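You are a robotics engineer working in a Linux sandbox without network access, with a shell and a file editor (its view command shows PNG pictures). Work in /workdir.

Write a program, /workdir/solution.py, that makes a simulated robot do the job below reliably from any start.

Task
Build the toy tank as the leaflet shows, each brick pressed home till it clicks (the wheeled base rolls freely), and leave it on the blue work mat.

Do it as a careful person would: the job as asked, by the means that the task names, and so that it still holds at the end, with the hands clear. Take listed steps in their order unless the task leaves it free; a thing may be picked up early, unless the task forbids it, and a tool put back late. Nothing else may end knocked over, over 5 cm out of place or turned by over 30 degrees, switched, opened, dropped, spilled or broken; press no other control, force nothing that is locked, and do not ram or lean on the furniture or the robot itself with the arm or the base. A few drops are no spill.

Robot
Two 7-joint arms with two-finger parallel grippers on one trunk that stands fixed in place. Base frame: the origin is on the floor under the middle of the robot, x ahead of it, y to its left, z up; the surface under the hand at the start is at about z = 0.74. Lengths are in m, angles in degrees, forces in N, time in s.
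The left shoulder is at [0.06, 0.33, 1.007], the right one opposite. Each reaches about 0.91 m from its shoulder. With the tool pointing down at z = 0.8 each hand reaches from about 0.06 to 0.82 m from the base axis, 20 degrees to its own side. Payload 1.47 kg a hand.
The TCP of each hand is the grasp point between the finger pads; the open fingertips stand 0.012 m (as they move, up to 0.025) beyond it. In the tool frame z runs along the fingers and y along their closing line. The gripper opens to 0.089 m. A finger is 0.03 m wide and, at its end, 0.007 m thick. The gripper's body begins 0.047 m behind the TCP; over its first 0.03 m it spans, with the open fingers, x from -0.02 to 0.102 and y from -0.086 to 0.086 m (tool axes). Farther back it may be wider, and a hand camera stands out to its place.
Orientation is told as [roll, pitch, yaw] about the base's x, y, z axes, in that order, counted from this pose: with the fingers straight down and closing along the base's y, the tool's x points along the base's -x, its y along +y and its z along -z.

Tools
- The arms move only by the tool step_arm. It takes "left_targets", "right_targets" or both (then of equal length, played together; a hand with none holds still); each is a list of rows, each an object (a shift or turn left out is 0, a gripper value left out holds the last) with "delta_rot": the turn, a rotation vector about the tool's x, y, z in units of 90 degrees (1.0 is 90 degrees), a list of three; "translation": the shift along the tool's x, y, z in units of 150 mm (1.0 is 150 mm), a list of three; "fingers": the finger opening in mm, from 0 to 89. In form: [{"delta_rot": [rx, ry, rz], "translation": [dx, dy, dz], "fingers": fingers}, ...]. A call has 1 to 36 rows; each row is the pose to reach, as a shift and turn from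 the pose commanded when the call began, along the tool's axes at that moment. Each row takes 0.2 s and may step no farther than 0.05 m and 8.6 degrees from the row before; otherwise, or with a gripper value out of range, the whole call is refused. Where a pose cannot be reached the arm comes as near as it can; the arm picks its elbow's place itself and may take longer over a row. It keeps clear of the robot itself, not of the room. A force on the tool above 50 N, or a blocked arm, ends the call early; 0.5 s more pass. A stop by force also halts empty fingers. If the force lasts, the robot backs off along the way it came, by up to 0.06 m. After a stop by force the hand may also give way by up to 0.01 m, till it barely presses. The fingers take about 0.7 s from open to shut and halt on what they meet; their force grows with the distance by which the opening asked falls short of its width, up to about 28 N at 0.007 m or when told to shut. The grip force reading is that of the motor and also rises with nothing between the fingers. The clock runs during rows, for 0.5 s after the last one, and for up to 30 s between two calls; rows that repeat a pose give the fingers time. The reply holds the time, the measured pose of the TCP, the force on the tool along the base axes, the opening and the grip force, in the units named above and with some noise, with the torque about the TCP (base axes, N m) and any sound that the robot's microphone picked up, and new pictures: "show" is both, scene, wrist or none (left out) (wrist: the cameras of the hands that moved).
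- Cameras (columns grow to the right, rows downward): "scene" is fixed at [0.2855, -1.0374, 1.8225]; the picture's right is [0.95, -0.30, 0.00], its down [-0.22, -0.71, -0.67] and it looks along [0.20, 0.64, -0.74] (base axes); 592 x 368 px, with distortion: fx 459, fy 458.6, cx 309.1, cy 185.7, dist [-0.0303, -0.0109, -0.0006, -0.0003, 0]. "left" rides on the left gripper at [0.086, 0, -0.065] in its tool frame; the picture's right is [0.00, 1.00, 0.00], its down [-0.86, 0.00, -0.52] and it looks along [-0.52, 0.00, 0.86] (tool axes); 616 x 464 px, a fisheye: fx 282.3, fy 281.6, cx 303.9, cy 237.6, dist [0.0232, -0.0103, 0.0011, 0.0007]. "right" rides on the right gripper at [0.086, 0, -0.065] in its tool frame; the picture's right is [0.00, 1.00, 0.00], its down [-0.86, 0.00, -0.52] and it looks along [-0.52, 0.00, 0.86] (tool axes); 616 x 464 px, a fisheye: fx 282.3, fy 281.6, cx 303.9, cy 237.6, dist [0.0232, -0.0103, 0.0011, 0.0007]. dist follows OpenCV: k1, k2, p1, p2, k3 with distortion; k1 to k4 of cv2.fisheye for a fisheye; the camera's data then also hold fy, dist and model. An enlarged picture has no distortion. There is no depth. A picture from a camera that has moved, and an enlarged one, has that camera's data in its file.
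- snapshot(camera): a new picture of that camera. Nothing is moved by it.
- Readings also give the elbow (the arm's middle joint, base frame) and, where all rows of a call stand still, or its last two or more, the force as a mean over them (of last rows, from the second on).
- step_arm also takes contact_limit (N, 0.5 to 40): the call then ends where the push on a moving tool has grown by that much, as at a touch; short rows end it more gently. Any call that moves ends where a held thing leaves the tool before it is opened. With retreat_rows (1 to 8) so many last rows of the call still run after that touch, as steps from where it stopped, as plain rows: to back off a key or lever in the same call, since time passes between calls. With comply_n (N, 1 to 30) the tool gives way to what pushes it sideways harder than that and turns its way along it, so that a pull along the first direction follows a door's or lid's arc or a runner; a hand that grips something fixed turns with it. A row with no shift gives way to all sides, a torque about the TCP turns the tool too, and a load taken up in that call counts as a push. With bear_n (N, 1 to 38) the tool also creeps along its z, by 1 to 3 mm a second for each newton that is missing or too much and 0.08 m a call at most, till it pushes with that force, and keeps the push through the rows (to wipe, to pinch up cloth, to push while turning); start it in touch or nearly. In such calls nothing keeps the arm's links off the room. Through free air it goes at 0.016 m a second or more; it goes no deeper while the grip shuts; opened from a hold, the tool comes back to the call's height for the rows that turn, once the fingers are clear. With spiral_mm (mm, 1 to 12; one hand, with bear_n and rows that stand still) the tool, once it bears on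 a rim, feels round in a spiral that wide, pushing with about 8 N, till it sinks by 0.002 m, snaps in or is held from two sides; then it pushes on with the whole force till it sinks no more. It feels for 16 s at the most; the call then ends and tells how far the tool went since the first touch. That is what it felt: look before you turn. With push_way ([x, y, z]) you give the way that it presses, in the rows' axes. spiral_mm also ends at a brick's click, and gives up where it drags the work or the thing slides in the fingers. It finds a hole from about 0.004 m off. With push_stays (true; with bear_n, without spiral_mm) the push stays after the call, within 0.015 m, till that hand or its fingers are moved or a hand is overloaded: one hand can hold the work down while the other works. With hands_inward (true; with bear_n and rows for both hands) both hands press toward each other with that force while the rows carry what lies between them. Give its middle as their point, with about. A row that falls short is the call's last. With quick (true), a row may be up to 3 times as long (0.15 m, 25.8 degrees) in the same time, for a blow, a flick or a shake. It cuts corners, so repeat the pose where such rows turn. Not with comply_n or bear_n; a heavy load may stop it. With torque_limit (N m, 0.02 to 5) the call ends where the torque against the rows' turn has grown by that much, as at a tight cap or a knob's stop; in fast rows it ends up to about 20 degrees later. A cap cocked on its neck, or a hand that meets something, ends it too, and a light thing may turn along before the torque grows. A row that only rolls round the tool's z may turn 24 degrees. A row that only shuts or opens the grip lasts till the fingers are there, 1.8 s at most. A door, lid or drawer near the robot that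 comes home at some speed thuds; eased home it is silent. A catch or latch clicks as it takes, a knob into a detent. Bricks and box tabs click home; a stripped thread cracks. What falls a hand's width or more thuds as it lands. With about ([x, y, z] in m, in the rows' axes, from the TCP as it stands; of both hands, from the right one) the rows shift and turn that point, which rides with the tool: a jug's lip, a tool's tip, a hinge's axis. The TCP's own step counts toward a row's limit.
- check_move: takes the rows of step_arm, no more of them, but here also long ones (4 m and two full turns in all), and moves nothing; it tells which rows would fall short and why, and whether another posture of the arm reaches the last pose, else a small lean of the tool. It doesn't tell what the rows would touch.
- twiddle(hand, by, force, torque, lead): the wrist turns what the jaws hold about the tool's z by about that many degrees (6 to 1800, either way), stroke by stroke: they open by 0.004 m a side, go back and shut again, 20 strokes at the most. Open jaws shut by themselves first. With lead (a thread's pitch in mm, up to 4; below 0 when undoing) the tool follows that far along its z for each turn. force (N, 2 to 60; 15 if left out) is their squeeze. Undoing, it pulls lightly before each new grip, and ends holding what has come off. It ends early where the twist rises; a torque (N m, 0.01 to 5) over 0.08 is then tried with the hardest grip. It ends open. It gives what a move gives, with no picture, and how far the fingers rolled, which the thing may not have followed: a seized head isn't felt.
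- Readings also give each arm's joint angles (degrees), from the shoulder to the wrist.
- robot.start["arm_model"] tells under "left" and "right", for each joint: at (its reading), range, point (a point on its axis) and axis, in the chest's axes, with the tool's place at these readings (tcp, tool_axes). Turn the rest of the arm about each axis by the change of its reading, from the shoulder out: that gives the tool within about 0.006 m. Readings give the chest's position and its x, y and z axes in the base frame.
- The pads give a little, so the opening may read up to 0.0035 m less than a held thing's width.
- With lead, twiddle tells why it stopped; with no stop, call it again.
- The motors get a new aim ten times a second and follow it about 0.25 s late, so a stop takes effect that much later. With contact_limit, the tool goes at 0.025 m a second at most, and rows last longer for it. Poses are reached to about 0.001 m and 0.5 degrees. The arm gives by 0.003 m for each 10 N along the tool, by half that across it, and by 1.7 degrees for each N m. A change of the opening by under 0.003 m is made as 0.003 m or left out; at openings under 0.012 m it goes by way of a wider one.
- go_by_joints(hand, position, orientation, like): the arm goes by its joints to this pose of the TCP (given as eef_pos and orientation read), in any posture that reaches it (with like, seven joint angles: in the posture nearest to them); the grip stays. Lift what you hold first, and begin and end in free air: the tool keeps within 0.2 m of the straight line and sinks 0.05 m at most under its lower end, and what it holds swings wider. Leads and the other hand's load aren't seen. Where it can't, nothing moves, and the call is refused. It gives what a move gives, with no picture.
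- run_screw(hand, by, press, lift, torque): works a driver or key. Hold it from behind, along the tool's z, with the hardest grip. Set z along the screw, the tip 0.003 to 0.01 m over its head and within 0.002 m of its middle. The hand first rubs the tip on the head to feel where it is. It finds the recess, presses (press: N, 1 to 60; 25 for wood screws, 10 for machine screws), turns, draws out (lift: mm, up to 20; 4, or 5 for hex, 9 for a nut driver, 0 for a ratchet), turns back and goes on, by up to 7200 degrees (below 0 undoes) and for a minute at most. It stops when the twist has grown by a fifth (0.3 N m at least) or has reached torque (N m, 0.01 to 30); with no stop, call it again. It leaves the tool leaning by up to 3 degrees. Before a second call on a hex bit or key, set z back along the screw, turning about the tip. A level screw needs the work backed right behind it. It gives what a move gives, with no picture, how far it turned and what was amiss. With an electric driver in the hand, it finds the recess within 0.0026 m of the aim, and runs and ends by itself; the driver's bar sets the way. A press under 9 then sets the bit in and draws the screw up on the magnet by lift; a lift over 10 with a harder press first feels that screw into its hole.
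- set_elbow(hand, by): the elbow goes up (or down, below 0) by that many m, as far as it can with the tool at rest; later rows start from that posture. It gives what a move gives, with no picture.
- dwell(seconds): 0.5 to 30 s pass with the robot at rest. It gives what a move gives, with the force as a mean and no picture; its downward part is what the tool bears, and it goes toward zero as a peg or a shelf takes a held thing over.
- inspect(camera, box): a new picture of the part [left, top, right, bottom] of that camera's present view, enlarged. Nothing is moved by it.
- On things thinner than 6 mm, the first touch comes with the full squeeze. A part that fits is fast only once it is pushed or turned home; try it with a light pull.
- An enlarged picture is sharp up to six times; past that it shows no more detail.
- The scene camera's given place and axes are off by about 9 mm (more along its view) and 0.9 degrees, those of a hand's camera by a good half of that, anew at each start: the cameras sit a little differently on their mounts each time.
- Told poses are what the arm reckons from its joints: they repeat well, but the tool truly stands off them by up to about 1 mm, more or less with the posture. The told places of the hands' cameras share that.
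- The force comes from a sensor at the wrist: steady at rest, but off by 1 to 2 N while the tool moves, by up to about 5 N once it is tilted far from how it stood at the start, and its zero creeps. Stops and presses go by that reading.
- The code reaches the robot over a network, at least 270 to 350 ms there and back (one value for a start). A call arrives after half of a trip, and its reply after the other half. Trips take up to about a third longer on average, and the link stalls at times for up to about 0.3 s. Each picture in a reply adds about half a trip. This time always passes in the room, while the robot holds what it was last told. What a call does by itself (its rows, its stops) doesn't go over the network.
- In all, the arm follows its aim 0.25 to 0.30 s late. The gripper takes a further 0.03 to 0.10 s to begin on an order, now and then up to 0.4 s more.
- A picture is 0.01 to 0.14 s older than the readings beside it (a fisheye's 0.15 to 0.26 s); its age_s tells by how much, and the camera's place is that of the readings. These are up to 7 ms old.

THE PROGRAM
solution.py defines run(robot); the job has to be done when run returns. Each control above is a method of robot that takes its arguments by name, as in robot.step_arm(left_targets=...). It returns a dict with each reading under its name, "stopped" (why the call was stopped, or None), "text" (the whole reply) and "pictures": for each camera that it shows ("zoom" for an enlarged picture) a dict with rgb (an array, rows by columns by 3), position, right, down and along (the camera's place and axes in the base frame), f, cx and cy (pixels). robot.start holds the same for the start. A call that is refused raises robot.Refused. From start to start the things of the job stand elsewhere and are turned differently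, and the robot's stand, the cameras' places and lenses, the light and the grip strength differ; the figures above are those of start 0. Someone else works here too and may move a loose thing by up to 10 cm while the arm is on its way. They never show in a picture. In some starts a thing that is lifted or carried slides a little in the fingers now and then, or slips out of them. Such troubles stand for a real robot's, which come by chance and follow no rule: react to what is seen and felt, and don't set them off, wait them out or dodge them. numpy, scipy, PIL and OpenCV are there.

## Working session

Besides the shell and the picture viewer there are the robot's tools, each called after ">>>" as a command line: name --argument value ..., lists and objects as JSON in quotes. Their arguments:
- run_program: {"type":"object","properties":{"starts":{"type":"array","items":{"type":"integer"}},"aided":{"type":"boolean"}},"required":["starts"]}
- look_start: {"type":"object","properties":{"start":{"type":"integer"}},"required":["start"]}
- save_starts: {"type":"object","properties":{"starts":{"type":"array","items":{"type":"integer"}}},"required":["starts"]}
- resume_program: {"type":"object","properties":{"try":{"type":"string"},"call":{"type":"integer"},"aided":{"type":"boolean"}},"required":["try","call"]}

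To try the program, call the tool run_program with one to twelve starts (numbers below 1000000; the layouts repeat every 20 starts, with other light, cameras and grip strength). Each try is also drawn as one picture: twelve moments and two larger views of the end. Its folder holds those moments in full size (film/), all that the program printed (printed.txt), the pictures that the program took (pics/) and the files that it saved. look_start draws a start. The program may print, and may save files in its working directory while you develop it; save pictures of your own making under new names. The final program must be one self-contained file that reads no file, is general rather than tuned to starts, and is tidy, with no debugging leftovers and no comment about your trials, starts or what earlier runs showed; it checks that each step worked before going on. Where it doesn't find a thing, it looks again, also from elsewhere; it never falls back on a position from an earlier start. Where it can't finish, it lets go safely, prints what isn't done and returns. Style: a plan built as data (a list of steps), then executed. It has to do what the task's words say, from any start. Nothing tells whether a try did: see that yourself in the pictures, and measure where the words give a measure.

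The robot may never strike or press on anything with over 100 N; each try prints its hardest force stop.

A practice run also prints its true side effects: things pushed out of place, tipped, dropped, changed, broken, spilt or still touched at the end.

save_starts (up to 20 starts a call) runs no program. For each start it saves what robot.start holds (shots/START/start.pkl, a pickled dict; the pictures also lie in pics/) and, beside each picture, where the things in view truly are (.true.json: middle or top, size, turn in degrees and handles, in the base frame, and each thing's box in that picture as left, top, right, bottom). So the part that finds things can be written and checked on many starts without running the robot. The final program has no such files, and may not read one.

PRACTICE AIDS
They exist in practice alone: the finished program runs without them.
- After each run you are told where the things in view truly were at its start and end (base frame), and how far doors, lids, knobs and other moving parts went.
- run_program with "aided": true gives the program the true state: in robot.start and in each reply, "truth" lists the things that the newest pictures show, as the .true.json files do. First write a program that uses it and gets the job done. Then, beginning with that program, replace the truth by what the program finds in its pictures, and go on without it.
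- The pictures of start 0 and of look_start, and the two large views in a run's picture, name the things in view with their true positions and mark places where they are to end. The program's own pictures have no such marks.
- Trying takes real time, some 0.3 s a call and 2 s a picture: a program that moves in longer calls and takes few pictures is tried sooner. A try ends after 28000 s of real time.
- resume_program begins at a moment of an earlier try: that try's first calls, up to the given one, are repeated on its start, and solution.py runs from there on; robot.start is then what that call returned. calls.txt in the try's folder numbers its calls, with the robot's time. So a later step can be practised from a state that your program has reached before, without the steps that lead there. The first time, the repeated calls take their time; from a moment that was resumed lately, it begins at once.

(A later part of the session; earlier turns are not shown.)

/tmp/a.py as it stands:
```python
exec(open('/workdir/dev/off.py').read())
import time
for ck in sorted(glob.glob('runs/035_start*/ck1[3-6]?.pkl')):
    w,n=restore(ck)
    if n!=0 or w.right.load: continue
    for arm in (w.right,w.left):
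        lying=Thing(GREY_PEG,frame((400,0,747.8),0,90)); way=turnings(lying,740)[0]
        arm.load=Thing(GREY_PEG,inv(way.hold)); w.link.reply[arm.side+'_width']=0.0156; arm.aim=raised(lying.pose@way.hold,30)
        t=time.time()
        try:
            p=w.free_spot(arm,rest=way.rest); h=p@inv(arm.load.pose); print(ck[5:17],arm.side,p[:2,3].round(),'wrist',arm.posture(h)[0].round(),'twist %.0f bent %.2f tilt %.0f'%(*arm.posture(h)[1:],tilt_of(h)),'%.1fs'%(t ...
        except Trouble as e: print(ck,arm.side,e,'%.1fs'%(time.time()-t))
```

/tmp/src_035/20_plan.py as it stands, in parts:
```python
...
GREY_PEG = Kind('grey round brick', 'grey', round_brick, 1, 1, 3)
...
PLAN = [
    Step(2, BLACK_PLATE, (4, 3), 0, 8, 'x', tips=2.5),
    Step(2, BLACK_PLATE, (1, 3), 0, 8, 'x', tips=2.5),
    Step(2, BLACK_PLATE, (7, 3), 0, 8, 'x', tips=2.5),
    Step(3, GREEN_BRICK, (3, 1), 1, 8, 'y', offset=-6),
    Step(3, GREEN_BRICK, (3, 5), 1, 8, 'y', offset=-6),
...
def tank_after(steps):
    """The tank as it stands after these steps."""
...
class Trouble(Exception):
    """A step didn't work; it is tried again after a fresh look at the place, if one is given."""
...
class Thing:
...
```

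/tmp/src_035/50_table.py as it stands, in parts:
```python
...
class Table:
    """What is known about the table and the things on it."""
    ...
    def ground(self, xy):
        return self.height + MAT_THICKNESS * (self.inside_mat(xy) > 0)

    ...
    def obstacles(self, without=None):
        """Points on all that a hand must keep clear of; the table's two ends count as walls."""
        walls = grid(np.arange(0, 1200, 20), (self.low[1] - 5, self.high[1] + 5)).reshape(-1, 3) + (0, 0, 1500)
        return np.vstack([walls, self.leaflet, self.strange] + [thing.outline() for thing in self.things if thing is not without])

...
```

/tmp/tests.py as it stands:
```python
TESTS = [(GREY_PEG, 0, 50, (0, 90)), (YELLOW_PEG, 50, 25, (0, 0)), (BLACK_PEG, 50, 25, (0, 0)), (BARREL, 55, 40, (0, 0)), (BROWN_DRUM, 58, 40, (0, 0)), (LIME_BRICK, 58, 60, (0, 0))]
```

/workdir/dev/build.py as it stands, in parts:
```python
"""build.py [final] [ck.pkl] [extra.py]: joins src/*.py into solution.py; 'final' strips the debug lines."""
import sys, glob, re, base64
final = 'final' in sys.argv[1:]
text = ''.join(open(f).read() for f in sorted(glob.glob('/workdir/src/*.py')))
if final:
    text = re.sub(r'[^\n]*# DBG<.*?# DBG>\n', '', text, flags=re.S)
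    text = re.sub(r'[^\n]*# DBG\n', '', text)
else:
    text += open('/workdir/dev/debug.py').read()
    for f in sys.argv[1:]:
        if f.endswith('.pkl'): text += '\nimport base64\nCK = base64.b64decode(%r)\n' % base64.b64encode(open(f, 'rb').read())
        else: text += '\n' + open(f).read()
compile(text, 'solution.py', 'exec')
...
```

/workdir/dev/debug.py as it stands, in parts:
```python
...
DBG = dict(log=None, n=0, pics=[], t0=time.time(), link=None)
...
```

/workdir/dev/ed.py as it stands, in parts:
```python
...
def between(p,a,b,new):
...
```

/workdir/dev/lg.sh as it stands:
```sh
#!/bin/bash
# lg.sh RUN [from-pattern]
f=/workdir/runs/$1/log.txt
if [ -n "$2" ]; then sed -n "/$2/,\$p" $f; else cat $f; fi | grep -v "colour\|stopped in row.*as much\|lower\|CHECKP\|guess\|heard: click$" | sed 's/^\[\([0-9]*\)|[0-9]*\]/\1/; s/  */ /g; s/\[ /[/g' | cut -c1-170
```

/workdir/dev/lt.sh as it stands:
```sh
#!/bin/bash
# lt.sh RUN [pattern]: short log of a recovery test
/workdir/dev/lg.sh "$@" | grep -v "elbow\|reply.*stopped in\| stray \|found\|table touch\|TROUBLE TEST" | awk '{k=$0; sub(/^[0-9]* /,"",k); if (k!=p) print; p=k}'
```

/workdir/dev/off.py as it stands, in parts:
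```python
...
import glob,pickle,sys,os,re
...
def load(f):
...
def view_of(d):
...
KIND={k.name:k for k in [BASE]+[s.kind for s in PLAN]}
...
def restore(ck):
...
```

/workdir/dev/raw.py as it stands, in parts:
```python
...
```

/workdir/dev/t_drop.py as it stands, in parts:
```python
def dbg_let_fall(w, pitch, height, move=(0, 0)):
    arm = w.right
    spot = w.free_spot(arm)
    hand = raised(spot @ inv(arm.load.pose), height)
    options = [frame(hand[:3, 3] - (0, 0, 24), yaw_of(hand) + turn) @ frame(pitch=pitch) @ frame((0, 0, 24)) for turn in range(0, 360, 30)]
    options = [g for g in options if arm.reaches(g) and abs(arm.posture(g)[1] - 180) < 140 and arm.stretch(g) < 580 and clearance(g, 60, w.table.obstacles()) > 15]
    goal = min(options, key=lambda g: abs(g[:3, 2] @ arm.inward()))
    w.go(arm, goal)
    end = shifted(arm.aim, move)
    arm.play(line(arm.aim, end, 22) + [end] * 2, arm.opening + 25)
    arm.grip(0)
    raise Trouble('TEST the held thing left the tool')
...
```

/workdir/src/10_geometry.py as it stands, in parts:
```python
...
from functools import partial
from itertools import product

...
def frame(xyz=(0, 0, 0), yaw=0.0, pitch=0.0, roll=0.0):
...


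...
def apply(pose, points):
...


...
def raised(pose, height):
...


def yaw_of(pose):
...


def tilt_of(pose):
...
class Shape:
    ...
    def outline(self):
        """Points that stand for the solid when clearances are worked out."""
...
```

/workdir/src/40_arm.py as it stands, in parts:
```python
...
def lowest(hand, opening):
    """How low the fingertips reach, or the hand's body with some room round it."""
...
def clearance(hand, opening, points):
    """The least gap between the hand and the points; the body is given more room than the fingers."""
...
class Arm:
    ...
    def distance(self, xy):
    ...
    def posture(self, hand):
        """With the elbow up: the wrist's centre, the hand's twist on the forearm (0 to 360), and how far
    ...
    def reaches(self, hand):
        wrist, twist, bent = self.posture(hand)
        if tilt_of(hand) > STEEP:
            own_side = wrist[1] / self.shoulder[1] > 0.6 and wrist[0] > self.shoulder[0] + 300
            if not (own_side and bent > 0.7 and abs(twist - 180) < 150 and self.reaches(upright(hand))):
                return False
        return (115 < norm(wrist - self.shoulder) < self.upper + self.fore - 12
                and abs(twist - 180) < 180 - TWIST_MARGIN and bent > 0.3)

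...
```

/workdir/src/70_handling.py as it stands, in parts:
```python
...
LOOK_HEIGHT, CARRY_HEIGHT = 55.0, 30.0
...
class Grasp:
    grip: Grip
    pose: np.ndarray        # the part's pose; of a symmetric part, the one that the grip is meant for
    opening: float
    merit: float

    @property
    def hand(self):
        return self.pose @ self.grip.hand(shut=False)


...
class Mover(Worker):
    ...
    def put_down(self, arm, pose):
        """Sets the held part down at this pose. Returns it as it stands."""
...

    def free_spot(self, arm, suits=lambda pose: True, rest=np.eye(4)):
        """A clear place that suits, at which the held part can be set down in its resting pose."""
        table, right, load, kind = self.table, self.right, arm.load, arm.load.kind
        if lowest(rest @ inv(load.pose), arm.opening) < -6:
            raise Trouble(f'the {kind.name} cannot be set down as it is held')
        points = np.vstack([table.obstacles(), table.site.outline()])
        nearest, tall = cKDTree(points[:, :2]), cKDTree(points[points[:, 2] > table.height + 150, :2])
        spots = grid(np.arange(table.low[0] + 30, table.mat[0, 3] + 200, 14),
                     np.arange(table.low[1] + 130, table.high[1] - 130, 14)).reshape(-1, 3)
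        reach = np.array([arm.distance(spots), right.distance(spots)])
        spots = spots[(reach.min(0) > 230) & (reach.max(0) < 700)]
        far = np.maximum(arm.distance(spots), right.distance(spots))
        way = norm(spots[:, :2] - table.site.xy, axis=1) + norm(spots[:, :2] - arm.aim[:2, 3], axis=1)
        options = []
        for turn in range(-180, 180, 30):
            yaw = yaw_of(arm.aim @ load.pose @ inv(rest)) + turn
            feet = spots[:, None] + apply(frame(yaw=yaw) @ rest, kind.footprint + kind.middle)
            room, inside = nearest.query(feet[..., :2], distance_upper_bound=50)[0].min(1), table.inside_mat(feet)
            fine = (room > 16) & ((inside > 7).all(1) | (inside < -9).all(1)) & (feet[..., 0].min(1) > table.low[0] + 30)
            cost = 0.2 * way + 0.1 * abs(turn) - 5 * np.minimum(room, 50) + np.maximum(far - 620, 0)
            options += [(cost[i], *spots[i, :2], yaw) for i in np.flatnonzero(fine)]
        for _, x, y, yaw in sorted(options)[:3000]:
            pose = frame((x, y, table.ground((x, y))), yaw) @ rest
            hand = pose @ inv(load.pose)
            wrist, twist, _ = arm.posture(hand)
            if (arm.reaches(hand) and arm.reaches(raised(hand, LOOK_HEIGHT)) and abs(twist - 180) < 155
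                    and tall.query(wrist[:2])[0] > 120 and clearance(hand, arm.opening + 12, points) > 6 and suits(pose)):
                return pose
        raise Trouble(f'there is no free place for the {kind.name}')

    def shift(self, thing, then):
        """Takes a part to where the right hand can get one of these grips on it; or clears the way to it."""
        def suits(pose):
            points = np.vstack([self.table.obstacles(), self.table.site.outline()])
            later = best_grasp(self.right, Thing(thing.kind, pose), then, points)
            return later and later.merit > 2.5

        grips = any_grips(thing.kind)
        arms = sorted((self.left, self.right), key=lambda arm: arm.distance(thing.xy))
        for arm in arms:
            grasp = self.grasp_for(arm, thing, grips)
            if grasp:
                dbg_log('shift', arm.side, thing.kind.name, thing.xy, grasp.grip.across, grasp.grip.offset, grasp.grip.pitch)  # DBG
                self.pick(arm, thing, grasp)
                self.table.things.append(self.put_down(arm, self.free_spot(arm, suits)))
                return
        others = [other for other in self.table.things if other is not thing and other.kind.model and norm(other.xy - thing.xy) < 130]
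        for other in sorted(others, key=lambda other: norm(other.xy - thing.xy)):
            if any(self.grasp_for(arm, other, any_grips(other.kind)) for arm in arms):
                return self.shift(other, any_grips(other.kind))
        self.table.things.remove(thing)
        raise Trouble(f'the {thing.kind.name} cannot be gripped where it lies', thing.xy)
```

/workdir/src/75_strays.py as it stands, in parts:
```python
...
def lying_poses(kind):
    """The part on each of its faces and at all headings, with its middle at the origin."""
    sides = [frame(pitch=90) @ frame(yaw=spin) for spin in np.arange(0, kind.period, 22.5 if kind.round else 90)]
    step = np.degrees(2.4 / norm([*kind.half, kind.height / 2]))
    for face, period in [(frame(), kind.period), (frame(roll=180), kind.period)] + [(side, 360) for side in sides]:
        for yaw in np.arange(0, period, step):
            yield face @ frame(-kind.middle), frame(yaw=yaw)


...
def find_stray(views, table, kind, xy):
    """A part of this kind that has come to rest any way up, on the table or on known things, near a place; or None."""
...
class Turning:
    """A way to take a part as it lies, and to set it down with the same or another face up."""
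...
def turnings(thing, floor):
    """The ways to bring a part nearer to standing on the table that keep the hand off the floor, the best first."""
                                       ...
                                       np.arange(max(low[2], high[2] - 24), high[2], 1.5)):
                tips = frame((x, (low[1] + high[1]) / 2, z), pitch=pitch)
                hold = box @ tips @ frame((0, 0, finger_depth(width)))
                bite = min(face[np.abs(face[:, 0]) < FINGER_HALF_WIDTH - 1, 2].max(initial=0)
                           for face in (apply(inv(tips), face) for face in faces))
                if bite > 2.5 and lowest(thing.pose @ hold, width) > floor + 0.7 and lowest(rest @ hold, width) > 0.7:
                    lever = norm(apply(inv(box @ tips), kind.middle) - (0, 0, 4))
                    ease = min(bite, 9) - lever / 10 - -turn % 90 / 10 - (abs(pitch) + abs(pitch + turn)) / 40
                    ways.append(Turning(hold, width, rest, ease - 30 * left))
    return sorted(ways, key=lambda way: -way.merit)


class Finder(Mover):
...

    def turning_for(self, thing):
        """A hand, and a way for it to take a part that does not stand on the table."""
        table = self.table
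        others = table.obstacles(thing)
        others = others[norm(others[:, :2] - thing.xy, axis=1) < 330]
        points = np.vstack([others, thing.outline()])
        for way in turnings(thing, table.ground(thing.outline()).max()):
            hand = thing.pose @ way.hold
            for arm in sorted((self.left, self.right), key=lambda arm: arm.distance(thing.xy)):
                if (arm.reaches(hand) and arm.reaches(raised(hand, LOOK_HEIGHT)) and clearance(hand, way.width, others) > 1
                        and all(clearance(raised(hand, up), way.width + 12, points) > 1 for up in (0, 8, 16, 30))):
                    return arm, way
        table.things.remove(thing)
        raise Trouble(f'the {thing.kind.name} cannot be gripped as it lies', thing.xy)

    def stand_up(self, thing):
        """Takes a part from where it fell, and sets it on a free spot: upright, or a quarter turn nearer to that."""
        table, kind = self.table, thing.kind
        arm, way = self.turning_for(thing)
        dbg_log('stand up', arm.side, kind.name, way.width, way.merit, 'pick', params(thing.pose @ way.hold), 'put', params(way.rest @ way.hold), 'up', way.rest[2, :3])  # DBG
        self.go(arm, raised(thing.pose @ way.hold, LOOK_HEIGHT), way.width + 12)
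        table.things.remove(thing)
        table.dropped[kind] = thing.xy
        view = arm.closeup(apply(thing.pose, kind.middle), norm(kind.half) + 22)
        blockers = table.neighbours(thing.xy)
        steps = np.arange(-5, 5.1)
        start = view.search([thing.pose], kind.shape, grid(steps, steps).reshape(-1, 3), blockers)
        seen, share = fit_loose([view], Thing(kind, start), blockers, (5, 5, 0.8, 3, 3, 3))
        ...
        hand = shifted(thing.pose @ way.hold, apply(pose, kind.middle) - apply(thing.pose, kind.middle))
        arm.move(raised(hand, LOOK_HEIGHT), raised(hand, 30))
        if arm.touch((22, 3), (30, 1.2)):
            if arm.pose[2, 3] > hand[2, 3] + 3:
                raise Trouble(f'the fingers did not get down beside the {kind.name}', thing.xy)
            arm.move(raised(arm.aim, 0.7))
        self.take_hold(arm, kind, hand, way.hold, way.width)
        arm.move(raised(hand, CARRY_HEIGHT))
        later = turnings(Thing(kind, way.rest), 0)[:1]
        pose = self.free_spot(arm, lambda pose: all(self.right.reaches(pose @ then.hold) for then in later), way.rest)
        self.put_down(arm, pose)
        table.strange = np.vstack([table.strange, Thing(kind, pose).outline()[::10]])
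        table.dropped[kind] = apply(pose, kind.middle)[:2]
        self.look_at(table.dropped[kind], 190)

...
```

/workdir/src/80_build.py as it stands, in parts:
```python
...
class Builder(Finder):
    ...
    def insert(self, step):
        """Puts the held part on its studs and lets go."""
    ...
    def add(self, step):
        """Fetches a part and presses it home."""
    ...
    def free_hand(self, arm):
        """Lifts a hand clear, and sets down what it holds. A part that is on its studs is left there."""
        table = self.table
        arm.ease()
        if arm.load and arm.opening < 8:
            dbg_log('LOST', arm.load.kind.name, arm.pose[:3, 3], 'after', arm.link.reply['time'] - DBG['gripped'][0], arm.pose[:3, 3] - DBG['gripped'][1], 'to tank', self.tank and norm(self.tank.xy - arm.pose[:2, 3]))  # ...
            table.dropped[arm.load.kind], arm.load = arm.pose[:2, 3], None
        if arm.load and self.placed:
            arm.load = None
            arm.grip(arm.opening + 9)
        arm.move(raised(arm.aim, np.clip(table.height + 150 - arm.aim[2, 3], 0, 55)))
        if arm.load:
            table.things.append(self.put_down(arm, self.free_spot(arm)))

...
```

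```bash
cd /workdir; python - <<'EOF'
import sys; sys.path.insert(0,'dev'); from ed import *
sub('70_handling.py','''        reach = np.array([arm.distance(spots), right.distance(spots)])
        spots = spots[(reach.min(0) > 230) & (reach.max(0) < 700)]
''','''        spots = spots[(np.minimum(arm.distance(spots), right.distance(spots)) > 230) & (arm.distance(spots) < 700)]
''')
between('70_handling.py','        for _, x, y, yaw in sorted(options)[:3000]:',"        raise Trouble(f'there is no free place",'''        poses = (frame((x, y, table.ground((x, y))), yaw) @ rest for _, x, y, yaw in sorted(options))
        for pose in islice((pose for pose in poses if arm.reaches(pose @ inv(load.pose))), 3000):
            hand = pose @ inv(load.pose)
            wrist, twist, _ = arm.posture(hand)
            if (arm.reaches(raised(hand, LOOK_HEIGHT)) and abs(twist - 180) < 155 and tall.query(wrist[:2])[0] > 120
                    and clearance(hand, arm.opening + 12, points) > 6 and suits(pose)):
                return pose
''')
sub('10_geometry.py','from itertools import product','from itertools import islice, product')
EOF
python /tmp/a.py
```

```text
035_start20/ right [ 666. -262.] wrist [ 605. -494.  900.] twist 308 bent 0.70 tilt 70 0.5s
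035_start20/ left [722. 273.] wrist [654. 510. 889.] twist 63 bent 0.71 tilt 70 1.3s
035_start24/ right [ 575. -250.] wrist [ 644. -476.  907.] twist 315 bent 0.89 tilt 70 0.4s
035_start24/ left [686. 327.] wrist [622. 561. 895.] twist 57 bent 0.75 tilt 70 1.5s
035_start31/ right [ 640. -425.] wrist [ 579. -658.  898.] twist 306 bent 0.82 tilt 70 0.6s
runs/035_start31/ck143.pkl left there is no free place for the grey round brick 1.6s
035_start35/ right [ 702. -317.] wrist [ 636. -552.  892.] twist 300 bent 0.74 tilt 70 0.5s
runs/035_start35/ck163.pkl left there is no free place for the grey round brick 2.0s
runs/035_start39/ck135.pkl right there is no free place for the grey round brick 2.0s
runs/035_start39/ck135.pkl left there is no free place for the grey round brick 1.1s
```

```bash
cd /workdir; python - <<'EOF'
import sys; sys.path.insert(0,'dev'); from ed import *
sub('40_arm.py','''            own_side = wrist[1] / self.shoulder[1] > 0.6 and wrist[0] > self.shoulder[0] + 300
            if not (own_side and bent > 0.7''','''            own_side = wrist[1] / self.shoulder[1] > 0.15 and wrist[0] > self.shoulder[0] + 280
            if not (own_side and bent > 0.6''')
between('70_handling.py','    def free_spot(','        points = np.vstack([table.obstacles(), table.site.outline()])\n        nearest','''    def free_spot(self, arm, start, load, opening, suits=lambda pose: True, rest=np.eye(4)):
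        """A clear place that suits, at which a hand that holds this load can set it down in its resting pose."""
        table, right, kind = self.table, self.right, load.kind
        if lowest(rest @ inv(load.pose), opening) < -6:
            raise Trouble(f'the {kind.name} cannot be set down as it is held')
''')
sub('70_handling.py','norm(spots[:, :2] - arm.aim[:2, 3], axis=1)','norm(spots[:, :2] - start[:2, 3], axis=1)')
sub('70_handling.py','yaw_of(arm.aim @ load.pose @ inv(rest))','yaw_of(start @ load.pose @ inv(rest))')
sub('70_handling.py','clearance(hand, arm.opening + 12, points) > 6','clearance(hand, opening + 12, points) > 6')
sub('70_handling.py','''                self.table.things.append(self.put_down(arm, self.free_spot(arm, suits)))
''','''                self.set_aside(arm, suits)
''')
sub('70_handling.py','''    def shift(self''','''    def set_aside(self, arm, suits=lambda pose: True):
        self.table.things.append(self.put_down(arm, self.free_spot(arm, arm.aim, arm.load, arm.opening, suits)))

    def shift(self''')
sub('70_handling.py','opening, suits=lambda pose: True, rest','opening, suits, rest')
sub('80_build.py','table.things.append(self.put_down(arm, self.free_spot(arm)))','self.set_aside(arm)')
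between('75_strays.py','    def turning_for(','    def stand_up','''    def turning_for(self, thing):
        """A hand, a way for it to take a part that does not stand on the table, and where to set that down."""
        table, kind = self.table, thing.kind
        others = table.obstacles(thing)
        others = others[norm(others[:, :2] - thing.xy, axis=1) < 330]
        points = np.vstack([others, thing.outline()])
        arms, hopeless = sorted((self.left, self.right), key=lambda arm: arm.distance(thing.xy)), set()
        for way, arm in product(turnings(thing, table.ground(thing.outline()).max()), arms):
            hand, lean = thing.pose @ way.hold, (arm, round(tilt_of(way.rest @ way.hold)))
            if (lean not in hopeless and arm.reaches(hand) and arm.reaches(raised(hand, LOOK_HEIGHT))
                    and clearance(hand, way.width, others) > 1
                    and all(clearance(raised(hand, up), way.width + 12, points) > 1 for up in (0, 8, 16, 30))):
                later = turnings(Thing(kind, way.rest), 0)[:1]
                with suppress(Trouble):
                    return arm, way, self.free_spot(
                        arm, hand, Thing(kind, inv(way.hold)), way.width,
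                        lambda pose: way.last or all(self.right.reaches(pose @ then.hold) for then in later), way.rest)
                hopeless.add(lean)
        table.things.remove(thing)
        raise Trouble(f'the {kind.name} cannot be gripped as it lies', thing.xy)

''')
sub('75_strays.py','arm, way = self.turning_for(thing)','arm, way, spot = self.turning_for(thing)')
sub('75_strays.py','''        later = turnings(Thing(kind, way.rest), 0)[:1]
        pose = self.free_spot(arm, lambda pose: all(self.right.reaches(pose @ then.hold) for then in later), way.rest)
        self.put_down(arm, pose)
        table.strange = np.vstack([table.strange, Thing(kind, pose).outline()[::10]])
        table.dropped[kind] = apply(pose, kind.middle)[:2]
''','''        self.put_down(arm, spot)
        table.strange = np.vstack([table.strange, Thing(kind, spot).outline()[::10]])
        table.dropped[kind] = apply(spot, kind.middle)[:2]
''')
sub('75_strays.py','''    merit: float


def turns''','''    last: bool              # whether the part then stands
    merit: float


def turns''')
sub('75_strays.py','Turning(hold, width, rest, ease - 30 * left)','Turning(hold, width, rest, left == 0, ease - 30 * left)')
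sub('75_strays.py',"'up', way.rest[2, :3])  # DBG","'up', way.rest[2, :3], 'at', spot[:2, 3])  # DBG")
s=open('dev/t_drop.py').read().replace('w.free_spot(arm)','w.free_spot(arm, arm.aim, arm.load, arm.opening, lambda p: True)').replace("range(0, 360, 30)]","range(0, 360, 30)]").replace("    goal = min(options,","    if not options: pitch, options = 0, [hand]\n    goal = min(options,")
open('dev/t_drop.py','w').write(s)
s=open('dev/lt.sh').read().replace("p=k}'","p=k}' | head -${3:-40}"); open('dev/lt.sh','w').write(s)
EOF
cat > /tmp/a.py <<'EOF'
exec(open('/workdir/dev/off.py').read())
import time
rs=np.random.RandomState(1)
for ck in sorted(glob.glob('runs/035_start*/ck*.pkl')):
    w,n=restore(ck)
    if n not in (6,) or w.right.load: continue
    T=w.table; pts=cKDTree(T.obstacles()[:,:2]); res=[]
    while len(res)<12:
        xy=np.array([rs.uniform(T.low[0]+30,T.mat[0,3]+130),T.mat[1,3]+rs.uniform(-480,550)])
        if pts.query(xy)[0]<22: continue
        th=Thing(GREY_PEG,frame((*xy,T.ground(xy)+7.8),rs.uniform(0,360),90)); T.things.append(th); t=time.time()
        try:
            arm,way,spot=w.turning_for(th); res.append('%s%s%.0f'%(arm.side[0],'!' if way.last else '-',tilt_of(way.rest@way.hold))); T.things.remove(th)
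        except Trouble as e: res.append('NO(%.0f,%.0f|%.0f)'%(*xy,pts.query(xy)[0]))
        if time.time()-t>8: res[-1]+='[%.0fs]'%(time.time()-t)
    print(ck[5:17],*res)
EOF
python /tmp/a.py
```

```text
035_start20/ l!70[8s] l!70 l!70[8s] r-0 l!70 r!70 l!70 r!70[8s] l!70 l!70 l!70 r-0
035_start24/ r!70 r!70 r!70 r!70[8s] l!70[9s] l-0 r!70 r-0 r!70[8s] l!70[10s] r-0 r-0
035_start26/ l!70 r-0 r!70[9s] r-0 l-0 l-0 l-0 r-0 l!70 l!70 r!70 l-0
035_start31/ l!70 r-0 r!70[8s] l!70 r!70 r!70 r!70[8s] r!70 l!70[9s] r!70 l!70 r!70
035_start35/ l!70[8s] l!70 r-0[12s] r-0 l-0 l!70 l-0 l!70 r-20 l-0 l!70 r-0
035_start39/ r-0 l-20 l!70 l-0 r-0 r-0 l!70 r-10 l-20 l!70 l-0 r-20
```

```bash
cd /workdir; python dev/build.py runs/035_start31/ck143.pkl dev/t_drop.py /tmp/tests.py
```

```text
(no output)
```

>>> resume_program --try "035_start31" --call 143

```text
start 31: the program ran to its end; ended at 877 s after 295 calls; force stops 0; side effects: none; picture: runs/040_start31/film.png
truly, at the start (base frame, m): blue work mat top [0.5, -0.2, 0.742], turned -90.0 degrees; dark grey wheeled base middle [0.564, -0.53, 0.758], turned -167.0 degrees; black two-by-six building plate middle [0.545, 0.016, 0.745], turned 56.0 degrees; black two-by-six building plate middle [0.368, -0.116, 0.747], turned 6.0 degrees; black two-by-six building plate middle [0.534, -0.409, 0.745], turned 137.0 degrees; green two-by-six brick middle [0.6, 0.202, 0.752], turned 79.0 degrees; green two-by-six brick middle [0.509, 0.191, 0.752], turned -149.0 degrees; yellow round brick middle [0.449, -0.052, 0.752], turned -163.0 degrees; yellow round brick middle [0.306, -0.648, 0.752], turned 117.0 degrees; green two-by-four sloped brick middle [0.449, 0.072, 0.752], turned 108.0 degrees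; beige two-by-four building plate middle [0.37, -0.588, 0.745], turned 42.0 degrees; grey round brick middle [0.33, -0.275, 0.752], turned 164.0 degrees; light green two-by-four sloped brick middle [0.526, -0.672, 0.752], turned 45.0 degrees; light green two-by-four brick middle [0.454, 0.32, 0.752], turned 143.0 degrees; brown round brick middle [0.443, -0.675, 0.752], turned -173.0 degrees; dark grey one-by-eight brick middle [0.321, -0.446, 0.752], turned 68.0 degrees
truly, at the end (base frame, m): blue work mat top [0.5, -0.2, 0.742], turned -90.0 degrees; dark grey wheeled base middle [0.48, -0.199, 0.76], turned -73.0 degrees; black two-by-six building plate middle [0.545, 0.016, 0.745], turned 56.0 degrees; black two-by-six building plate middle [0.368, -0.116, 0.747], turned 6.0 degrees; black two-by-six building plate middle [0.534, -0.409, 0.745], turned 137.0 degrees; green two-by-six brick middle [0.6, 0.202, 0.752], turned 79.0 degrees; green two-by-six brick middle [0.509, 0.191, 0.752], turned -149.0 degrees; yellow round brick middle [0.449, -0.052, 0.752], turned -163.0 degrees; yellow round brick middle [0.612, -0.381, 0.752], turned -121.0 degrees; green two-by-four sloped brick middle [0.449, 0.072, 0.752], turned 108.0 degrees; beige two-by-four building plate middle [0.37, -0.588, 0.745], turned 41.0 degrees; grey round brick middle [0.333, -0.285, 0.752], turned 168.0 degrees; light green two-by-four sloped brick middle [0.526, -0.672, 0.752], turned 45.0 degrees; light green two-by-four brick middle [0.377, 0.154, 0.752], turned 149.0 degrees; brown round brick middle [0.472, -0.463, 0.752], turned -173.0 degrees; dark grey one-by-eight brick middle [0.318, -0.407, 0.752], turned 99.0 degrees
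```

```bash
cd /workdir; dev/lt.sh 040_start31 "" 80 | grep -v "fetch\|gripped\|close look [a-z]"
```

```text
223 TEST grey round brick 0 50 (0, 90)
246 LOST grey round brick [333.4 -193.2 820. ] after 9.50 [3.7 81.6 49.3] to tank 146.63
251 TEST DONE grey round brick [333.78 -285.52 740.21]
251 TEST yellow round brick 50 25 (0, 0)
282 LOST yellow round brick [317.5 -634.7 786.3] after 13.70 [12. 12. 16.7] to tank 465.21
305 hunt 9 yellow round brick [364.63 -594.25] 0 None None
319 hunt 11 yellow round brick [317.5 -634.7] 0 None None
332 hunt 13 yellow round brick [364.63 -594.25] 60 None None
346 hunt 15 yellow round brick [317.5 -634.7] 60 None None
478 hunt 62 yellow round brick [410.57 -359.68] 0 None None
492 hunt 64 yellow round brick [335.4 -622.71] 0 [342.59 -612.41 753.03] [-0.8 0.05 -0.6 ]
492 stand up right yellow round brick 15.57 -25.82 pick [333.41 -618.34 771.45 7.63 -25.87 32.26] put [2.21 -0. 29.1 0. 10. 0. ] up [-1. 0.06 -0. ] at [452.35 -428.79]
504 close look [-0.37 -0.56 0.34 -0.58 -0.79 0. ] 0.84
543 hunt 70 yellow round brick [444.42 -437.79] 0 [445.11 -434.13 748.43] [-1. -0. 0.01]
543 stand up right yellow round brick 15.60 -1.13 pick [427.74 -444.77 768.42 2.6 -9.23 31.4 ] put [15.93 0. 34.49 -0. 70. 0. ] up [-0.17 -0. 0.98] at [612.33 -379.67]
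559 close look [0.07 -0.7 -0.5 -1.32 0.53 -0. ] 0.83
594 TEST DONE yellow round brick [448.77 -51.41 740.1 ]
594 TEST black round brick 50 25 (0, 0)
624 LOST black round brick [320.1 32.7 786. ] after 13.60 [23.8 -1.5 16.3] to tank 281.28
654 hunt 79 black round brick [379.19 32.88] 0 [379.28 30.41 749.37] [-1. -0. -0.01]
654 stand up left black round brick 15.60 -1.12 pick [358.68 32.46 769.01 -0.52 -10.43 -5.67] put [15.93 -0. 34.49 0. 70. -0. ] up [-0.17 -0. 0.98] at [696.45 127.66]
679 close look [0.13 -0.89 -0.35 -1.18 0.85 -0. ] 0.64
714 TEST DONE black round brick [507.62 128.74 740.14]
714 TEST dark grey 1x8 brick 55 40 (0, 0)
748 LOST dark grey 1x8 brick [318.1 -405.6 810. ] after 10.80 [-3. 39.5 40.3] to tank 262.62
758 TEST DONE dark grey 1x8 brick [318.64 -406.43 740.35]
758 TEST brown round brick 58 40 (0, 0)
788 LOST brown round brick [472. -462.1 809.4] after 10.60 [29. 212. 40.6] to tank 263.46
796 TEST DONE brown round brick [472.71 -463.21 740.13]
796 TEST light green 2x4 brick 58 60 (0, 0)
796 shift left light green 2x4 brick [453.04 320.45] x 0 0
860 LOST light green 2x4 brick [374.6 154.4 824.5] after 9.40 [0.1 1.2 59.3] to tank 368.53
873 TEST DONE light green 2x4 brick [376.08 154.56 739.73]
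```

```bash
cd /workdir; cat >> dev/off.py <<'EOF'
def hunt_case(run, n):
    h = pickle.load(open(f'/workdir/runs/{run}/h%03d.pkl' % n, 'rb')); T = Table(); T.__dict__.update(h['table'])
    K = dict(KIND); K['tank'] = tank_after(PLAN[:20 - h['table']['stock']])
    T.things = [Thing(K[a], b) for a, b in T.things]
    return [view_of(load(f'/workdir/runs/{run}/p%03d.pkl' % i)) for i in (n - 1, n)], T, K[h['kind']], h['xy']
EOF
grep -B32 "hunt 9 \|hunt 11 " runs/040_start31/log.txt | grep "stray" | sed 's/^\[[0-9|]*\]//; s/  */ /g' | sort -k3 -n -r | head -8; grep "found" runs/040_start31/log.txt | head -8 | cut -c1-120; cd runs/040_start31; python ../../dev/raw.py 4 350 v009_stray?.jpg v064_stray?.jpg
```

```text
 stray merit 10 [0.53 0.59] [0.47 0.46] [81. 82.] [ 342.08 -609.57 748.67] [-1. -0. -0.02]
 stray merit 1 [0.54 0.47] [0.51 0.42] [82. 81.] [ 343.85 -614.4 748. ] [-1. 0. -0.04]
 stray merit -1 [0.42 0.57] [0.42 0.48] [81. 84.] [ 343.22 -610.61 750.74] [-0.99 -0. -0.14]
 stray merit -4 [0.59 0.37] [0.5 0.4] [90. 91.] [ 339.98 -614.83 748.6 ] [-0.99 -0. 0.13]
 stray merit -5 [0.42 0.51] [0.4 0.4] [83. 91.] [ 342.15 -610.19 748.35] [-1. 0. 0.01]
 stray merit -6 [0.51 0.41] [0.52 0.45] [82. 79.] [ 343.76 -613.67 749.47] [-0.99 -0. -0.13]
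 stray merit -6 [0.49 0.44] [0.42 0.42] [90. 83.] [ 344.37 -613.71 748.09] [-1. 0. 0.03]
 stray merit -9 [0.48 0.41] [0.41 0.4 ] [90. 83.] [ 344.73 -613.73 748.09] [-1. -0. 0.01]
[251|19]   found 3 ('beige round plate', array([ 411.19, -366.31,  740.29]), np.float64(-0.4))
[251|19]   found 3 None
[251|20]   found 4 ('grey round brick', array([ 333.78, -285.52,  740.21]), np.float64(0.0))
[296|50]   found 7 None
[357|105]   found 17 None
[361|109]   found 19 ('beige 2x4 plate', array([ 370.23, -588.19,  740.15]), np.float64(131.7))
[361|111]   found 20 ('green 2x3 plate', array([ 394.95, -508.16,  740.6 ]), np.float64(82.2))
[361|112]   found 21 ('beige round plate', array([ 410.09, -365.2 ,  740.03]), np.float64(-0.5))
```

View /tmp/m.png

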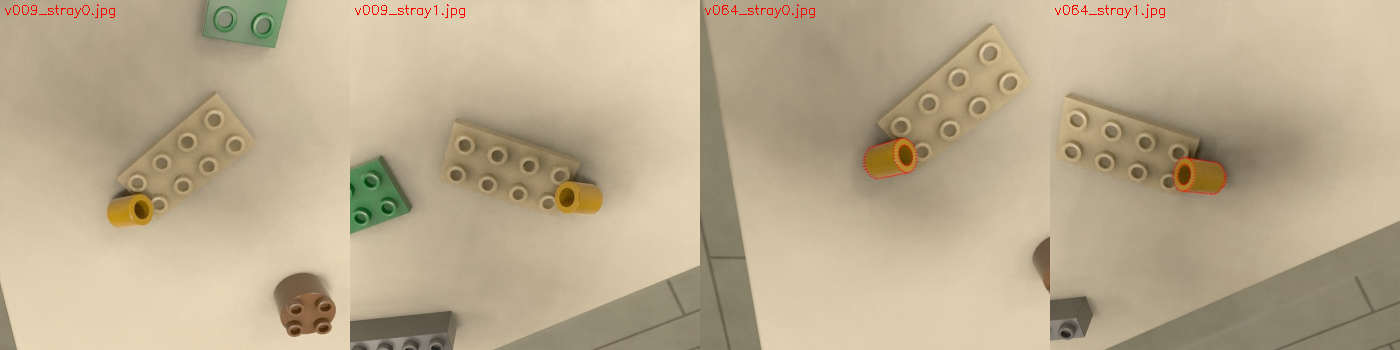

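```bash
cd /workdir; python - <<'EOF'
import sys; sys.path.insert(0,'dev'); from ed import *
sub('75_strays.py','''    step = np.degrees(2.4''','''    sides += [frame(pitch=pitch) for pitch in (30, 60, 120, 150) if kind.peg]
    step = np.degrees(2.4''')
sub('75_strays.py','"""The part on each of its faces and at all headings, with its middle at the origin."""','"""The part on each of its faces, a peg also propped up, at all headings and with its middle at the origin."""')
EOF
cat > /tmp/a.py <<'EOF'
exec(open('/workdir/dev/off.py').read())
import time; os.chdir('/tmp')
for run,n in [('040_start31',n) for n in (9,11,13,15,62,64,70,79)]+[('039_start31',7),('039_start31',17)]:
    c=hunt_case(run,n); t=time.time(); th=find_stray(*c); print(run,n,th and (apply(th.pose,th.kind.middle),th.pose[:3,2]),'%.0fs'%(time.time()-t))
EOF
python /tmp/a.py
```

```text
040_start31 9 None 14s
040_start31 11 (array([ 342.44, -612.58,  752.72]), array([-0.66, -0.44, -0.61])) 14s
040_start31 13 (array([ 342.66, -612.28,  753.36]), array([-0.68, -0.43, -0.6 ])) 13s
040_start31 15 (array([ 342.63, -612.72,  752.97]), array([-0.68, -0.43, -0.59])) 14s
040_start31 62 None 14s
040_start31 64 (array([ 342.59, -612.41,  753.05]), array([-0.66, -0.44, -0.61])) 15s
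040_start31 70 (array([ 445.11, -434.13,  748.43]), array([-0.85, -0.52,  0.01])) 12s
040_start31 79 (array([379.28,  30.41, 749.37]), array([-1.  ,  0.1 , -0.01])) 15s
039_start31 7 (array([ 333.1 , -277.73,  748.68]), array([-0., -1.,  0.])) 13s
039_start31 17 (array([383.89,  33.36, 748.74]), array([-0.68,  0.74,  0.03])) 14s
```

```bash
cd /workdir; wc -l src/*.py; ls runs | tail -20
```

```text
   272 src/10_geometry.py
   109 src/20_plan.py
   272 src/30_vision.py
    74 src/35_identify.py
   358 src/40_arm.py
   162 src/50_table.py
   139 src/60_setup.py
   210 src/70_handling.py
   254 src/75_strays.py
   442 src/80_build.py
  2292 total
034_start29
034_start30
034_start32
034_start33
034_start34
034_start35
034_start36
034_start37
034_start38
035_start20
035_start24
035_start26
035_start31
035_start35
035_start39
036_start31
037_start31
038_start31
039_start31
040_start31
```

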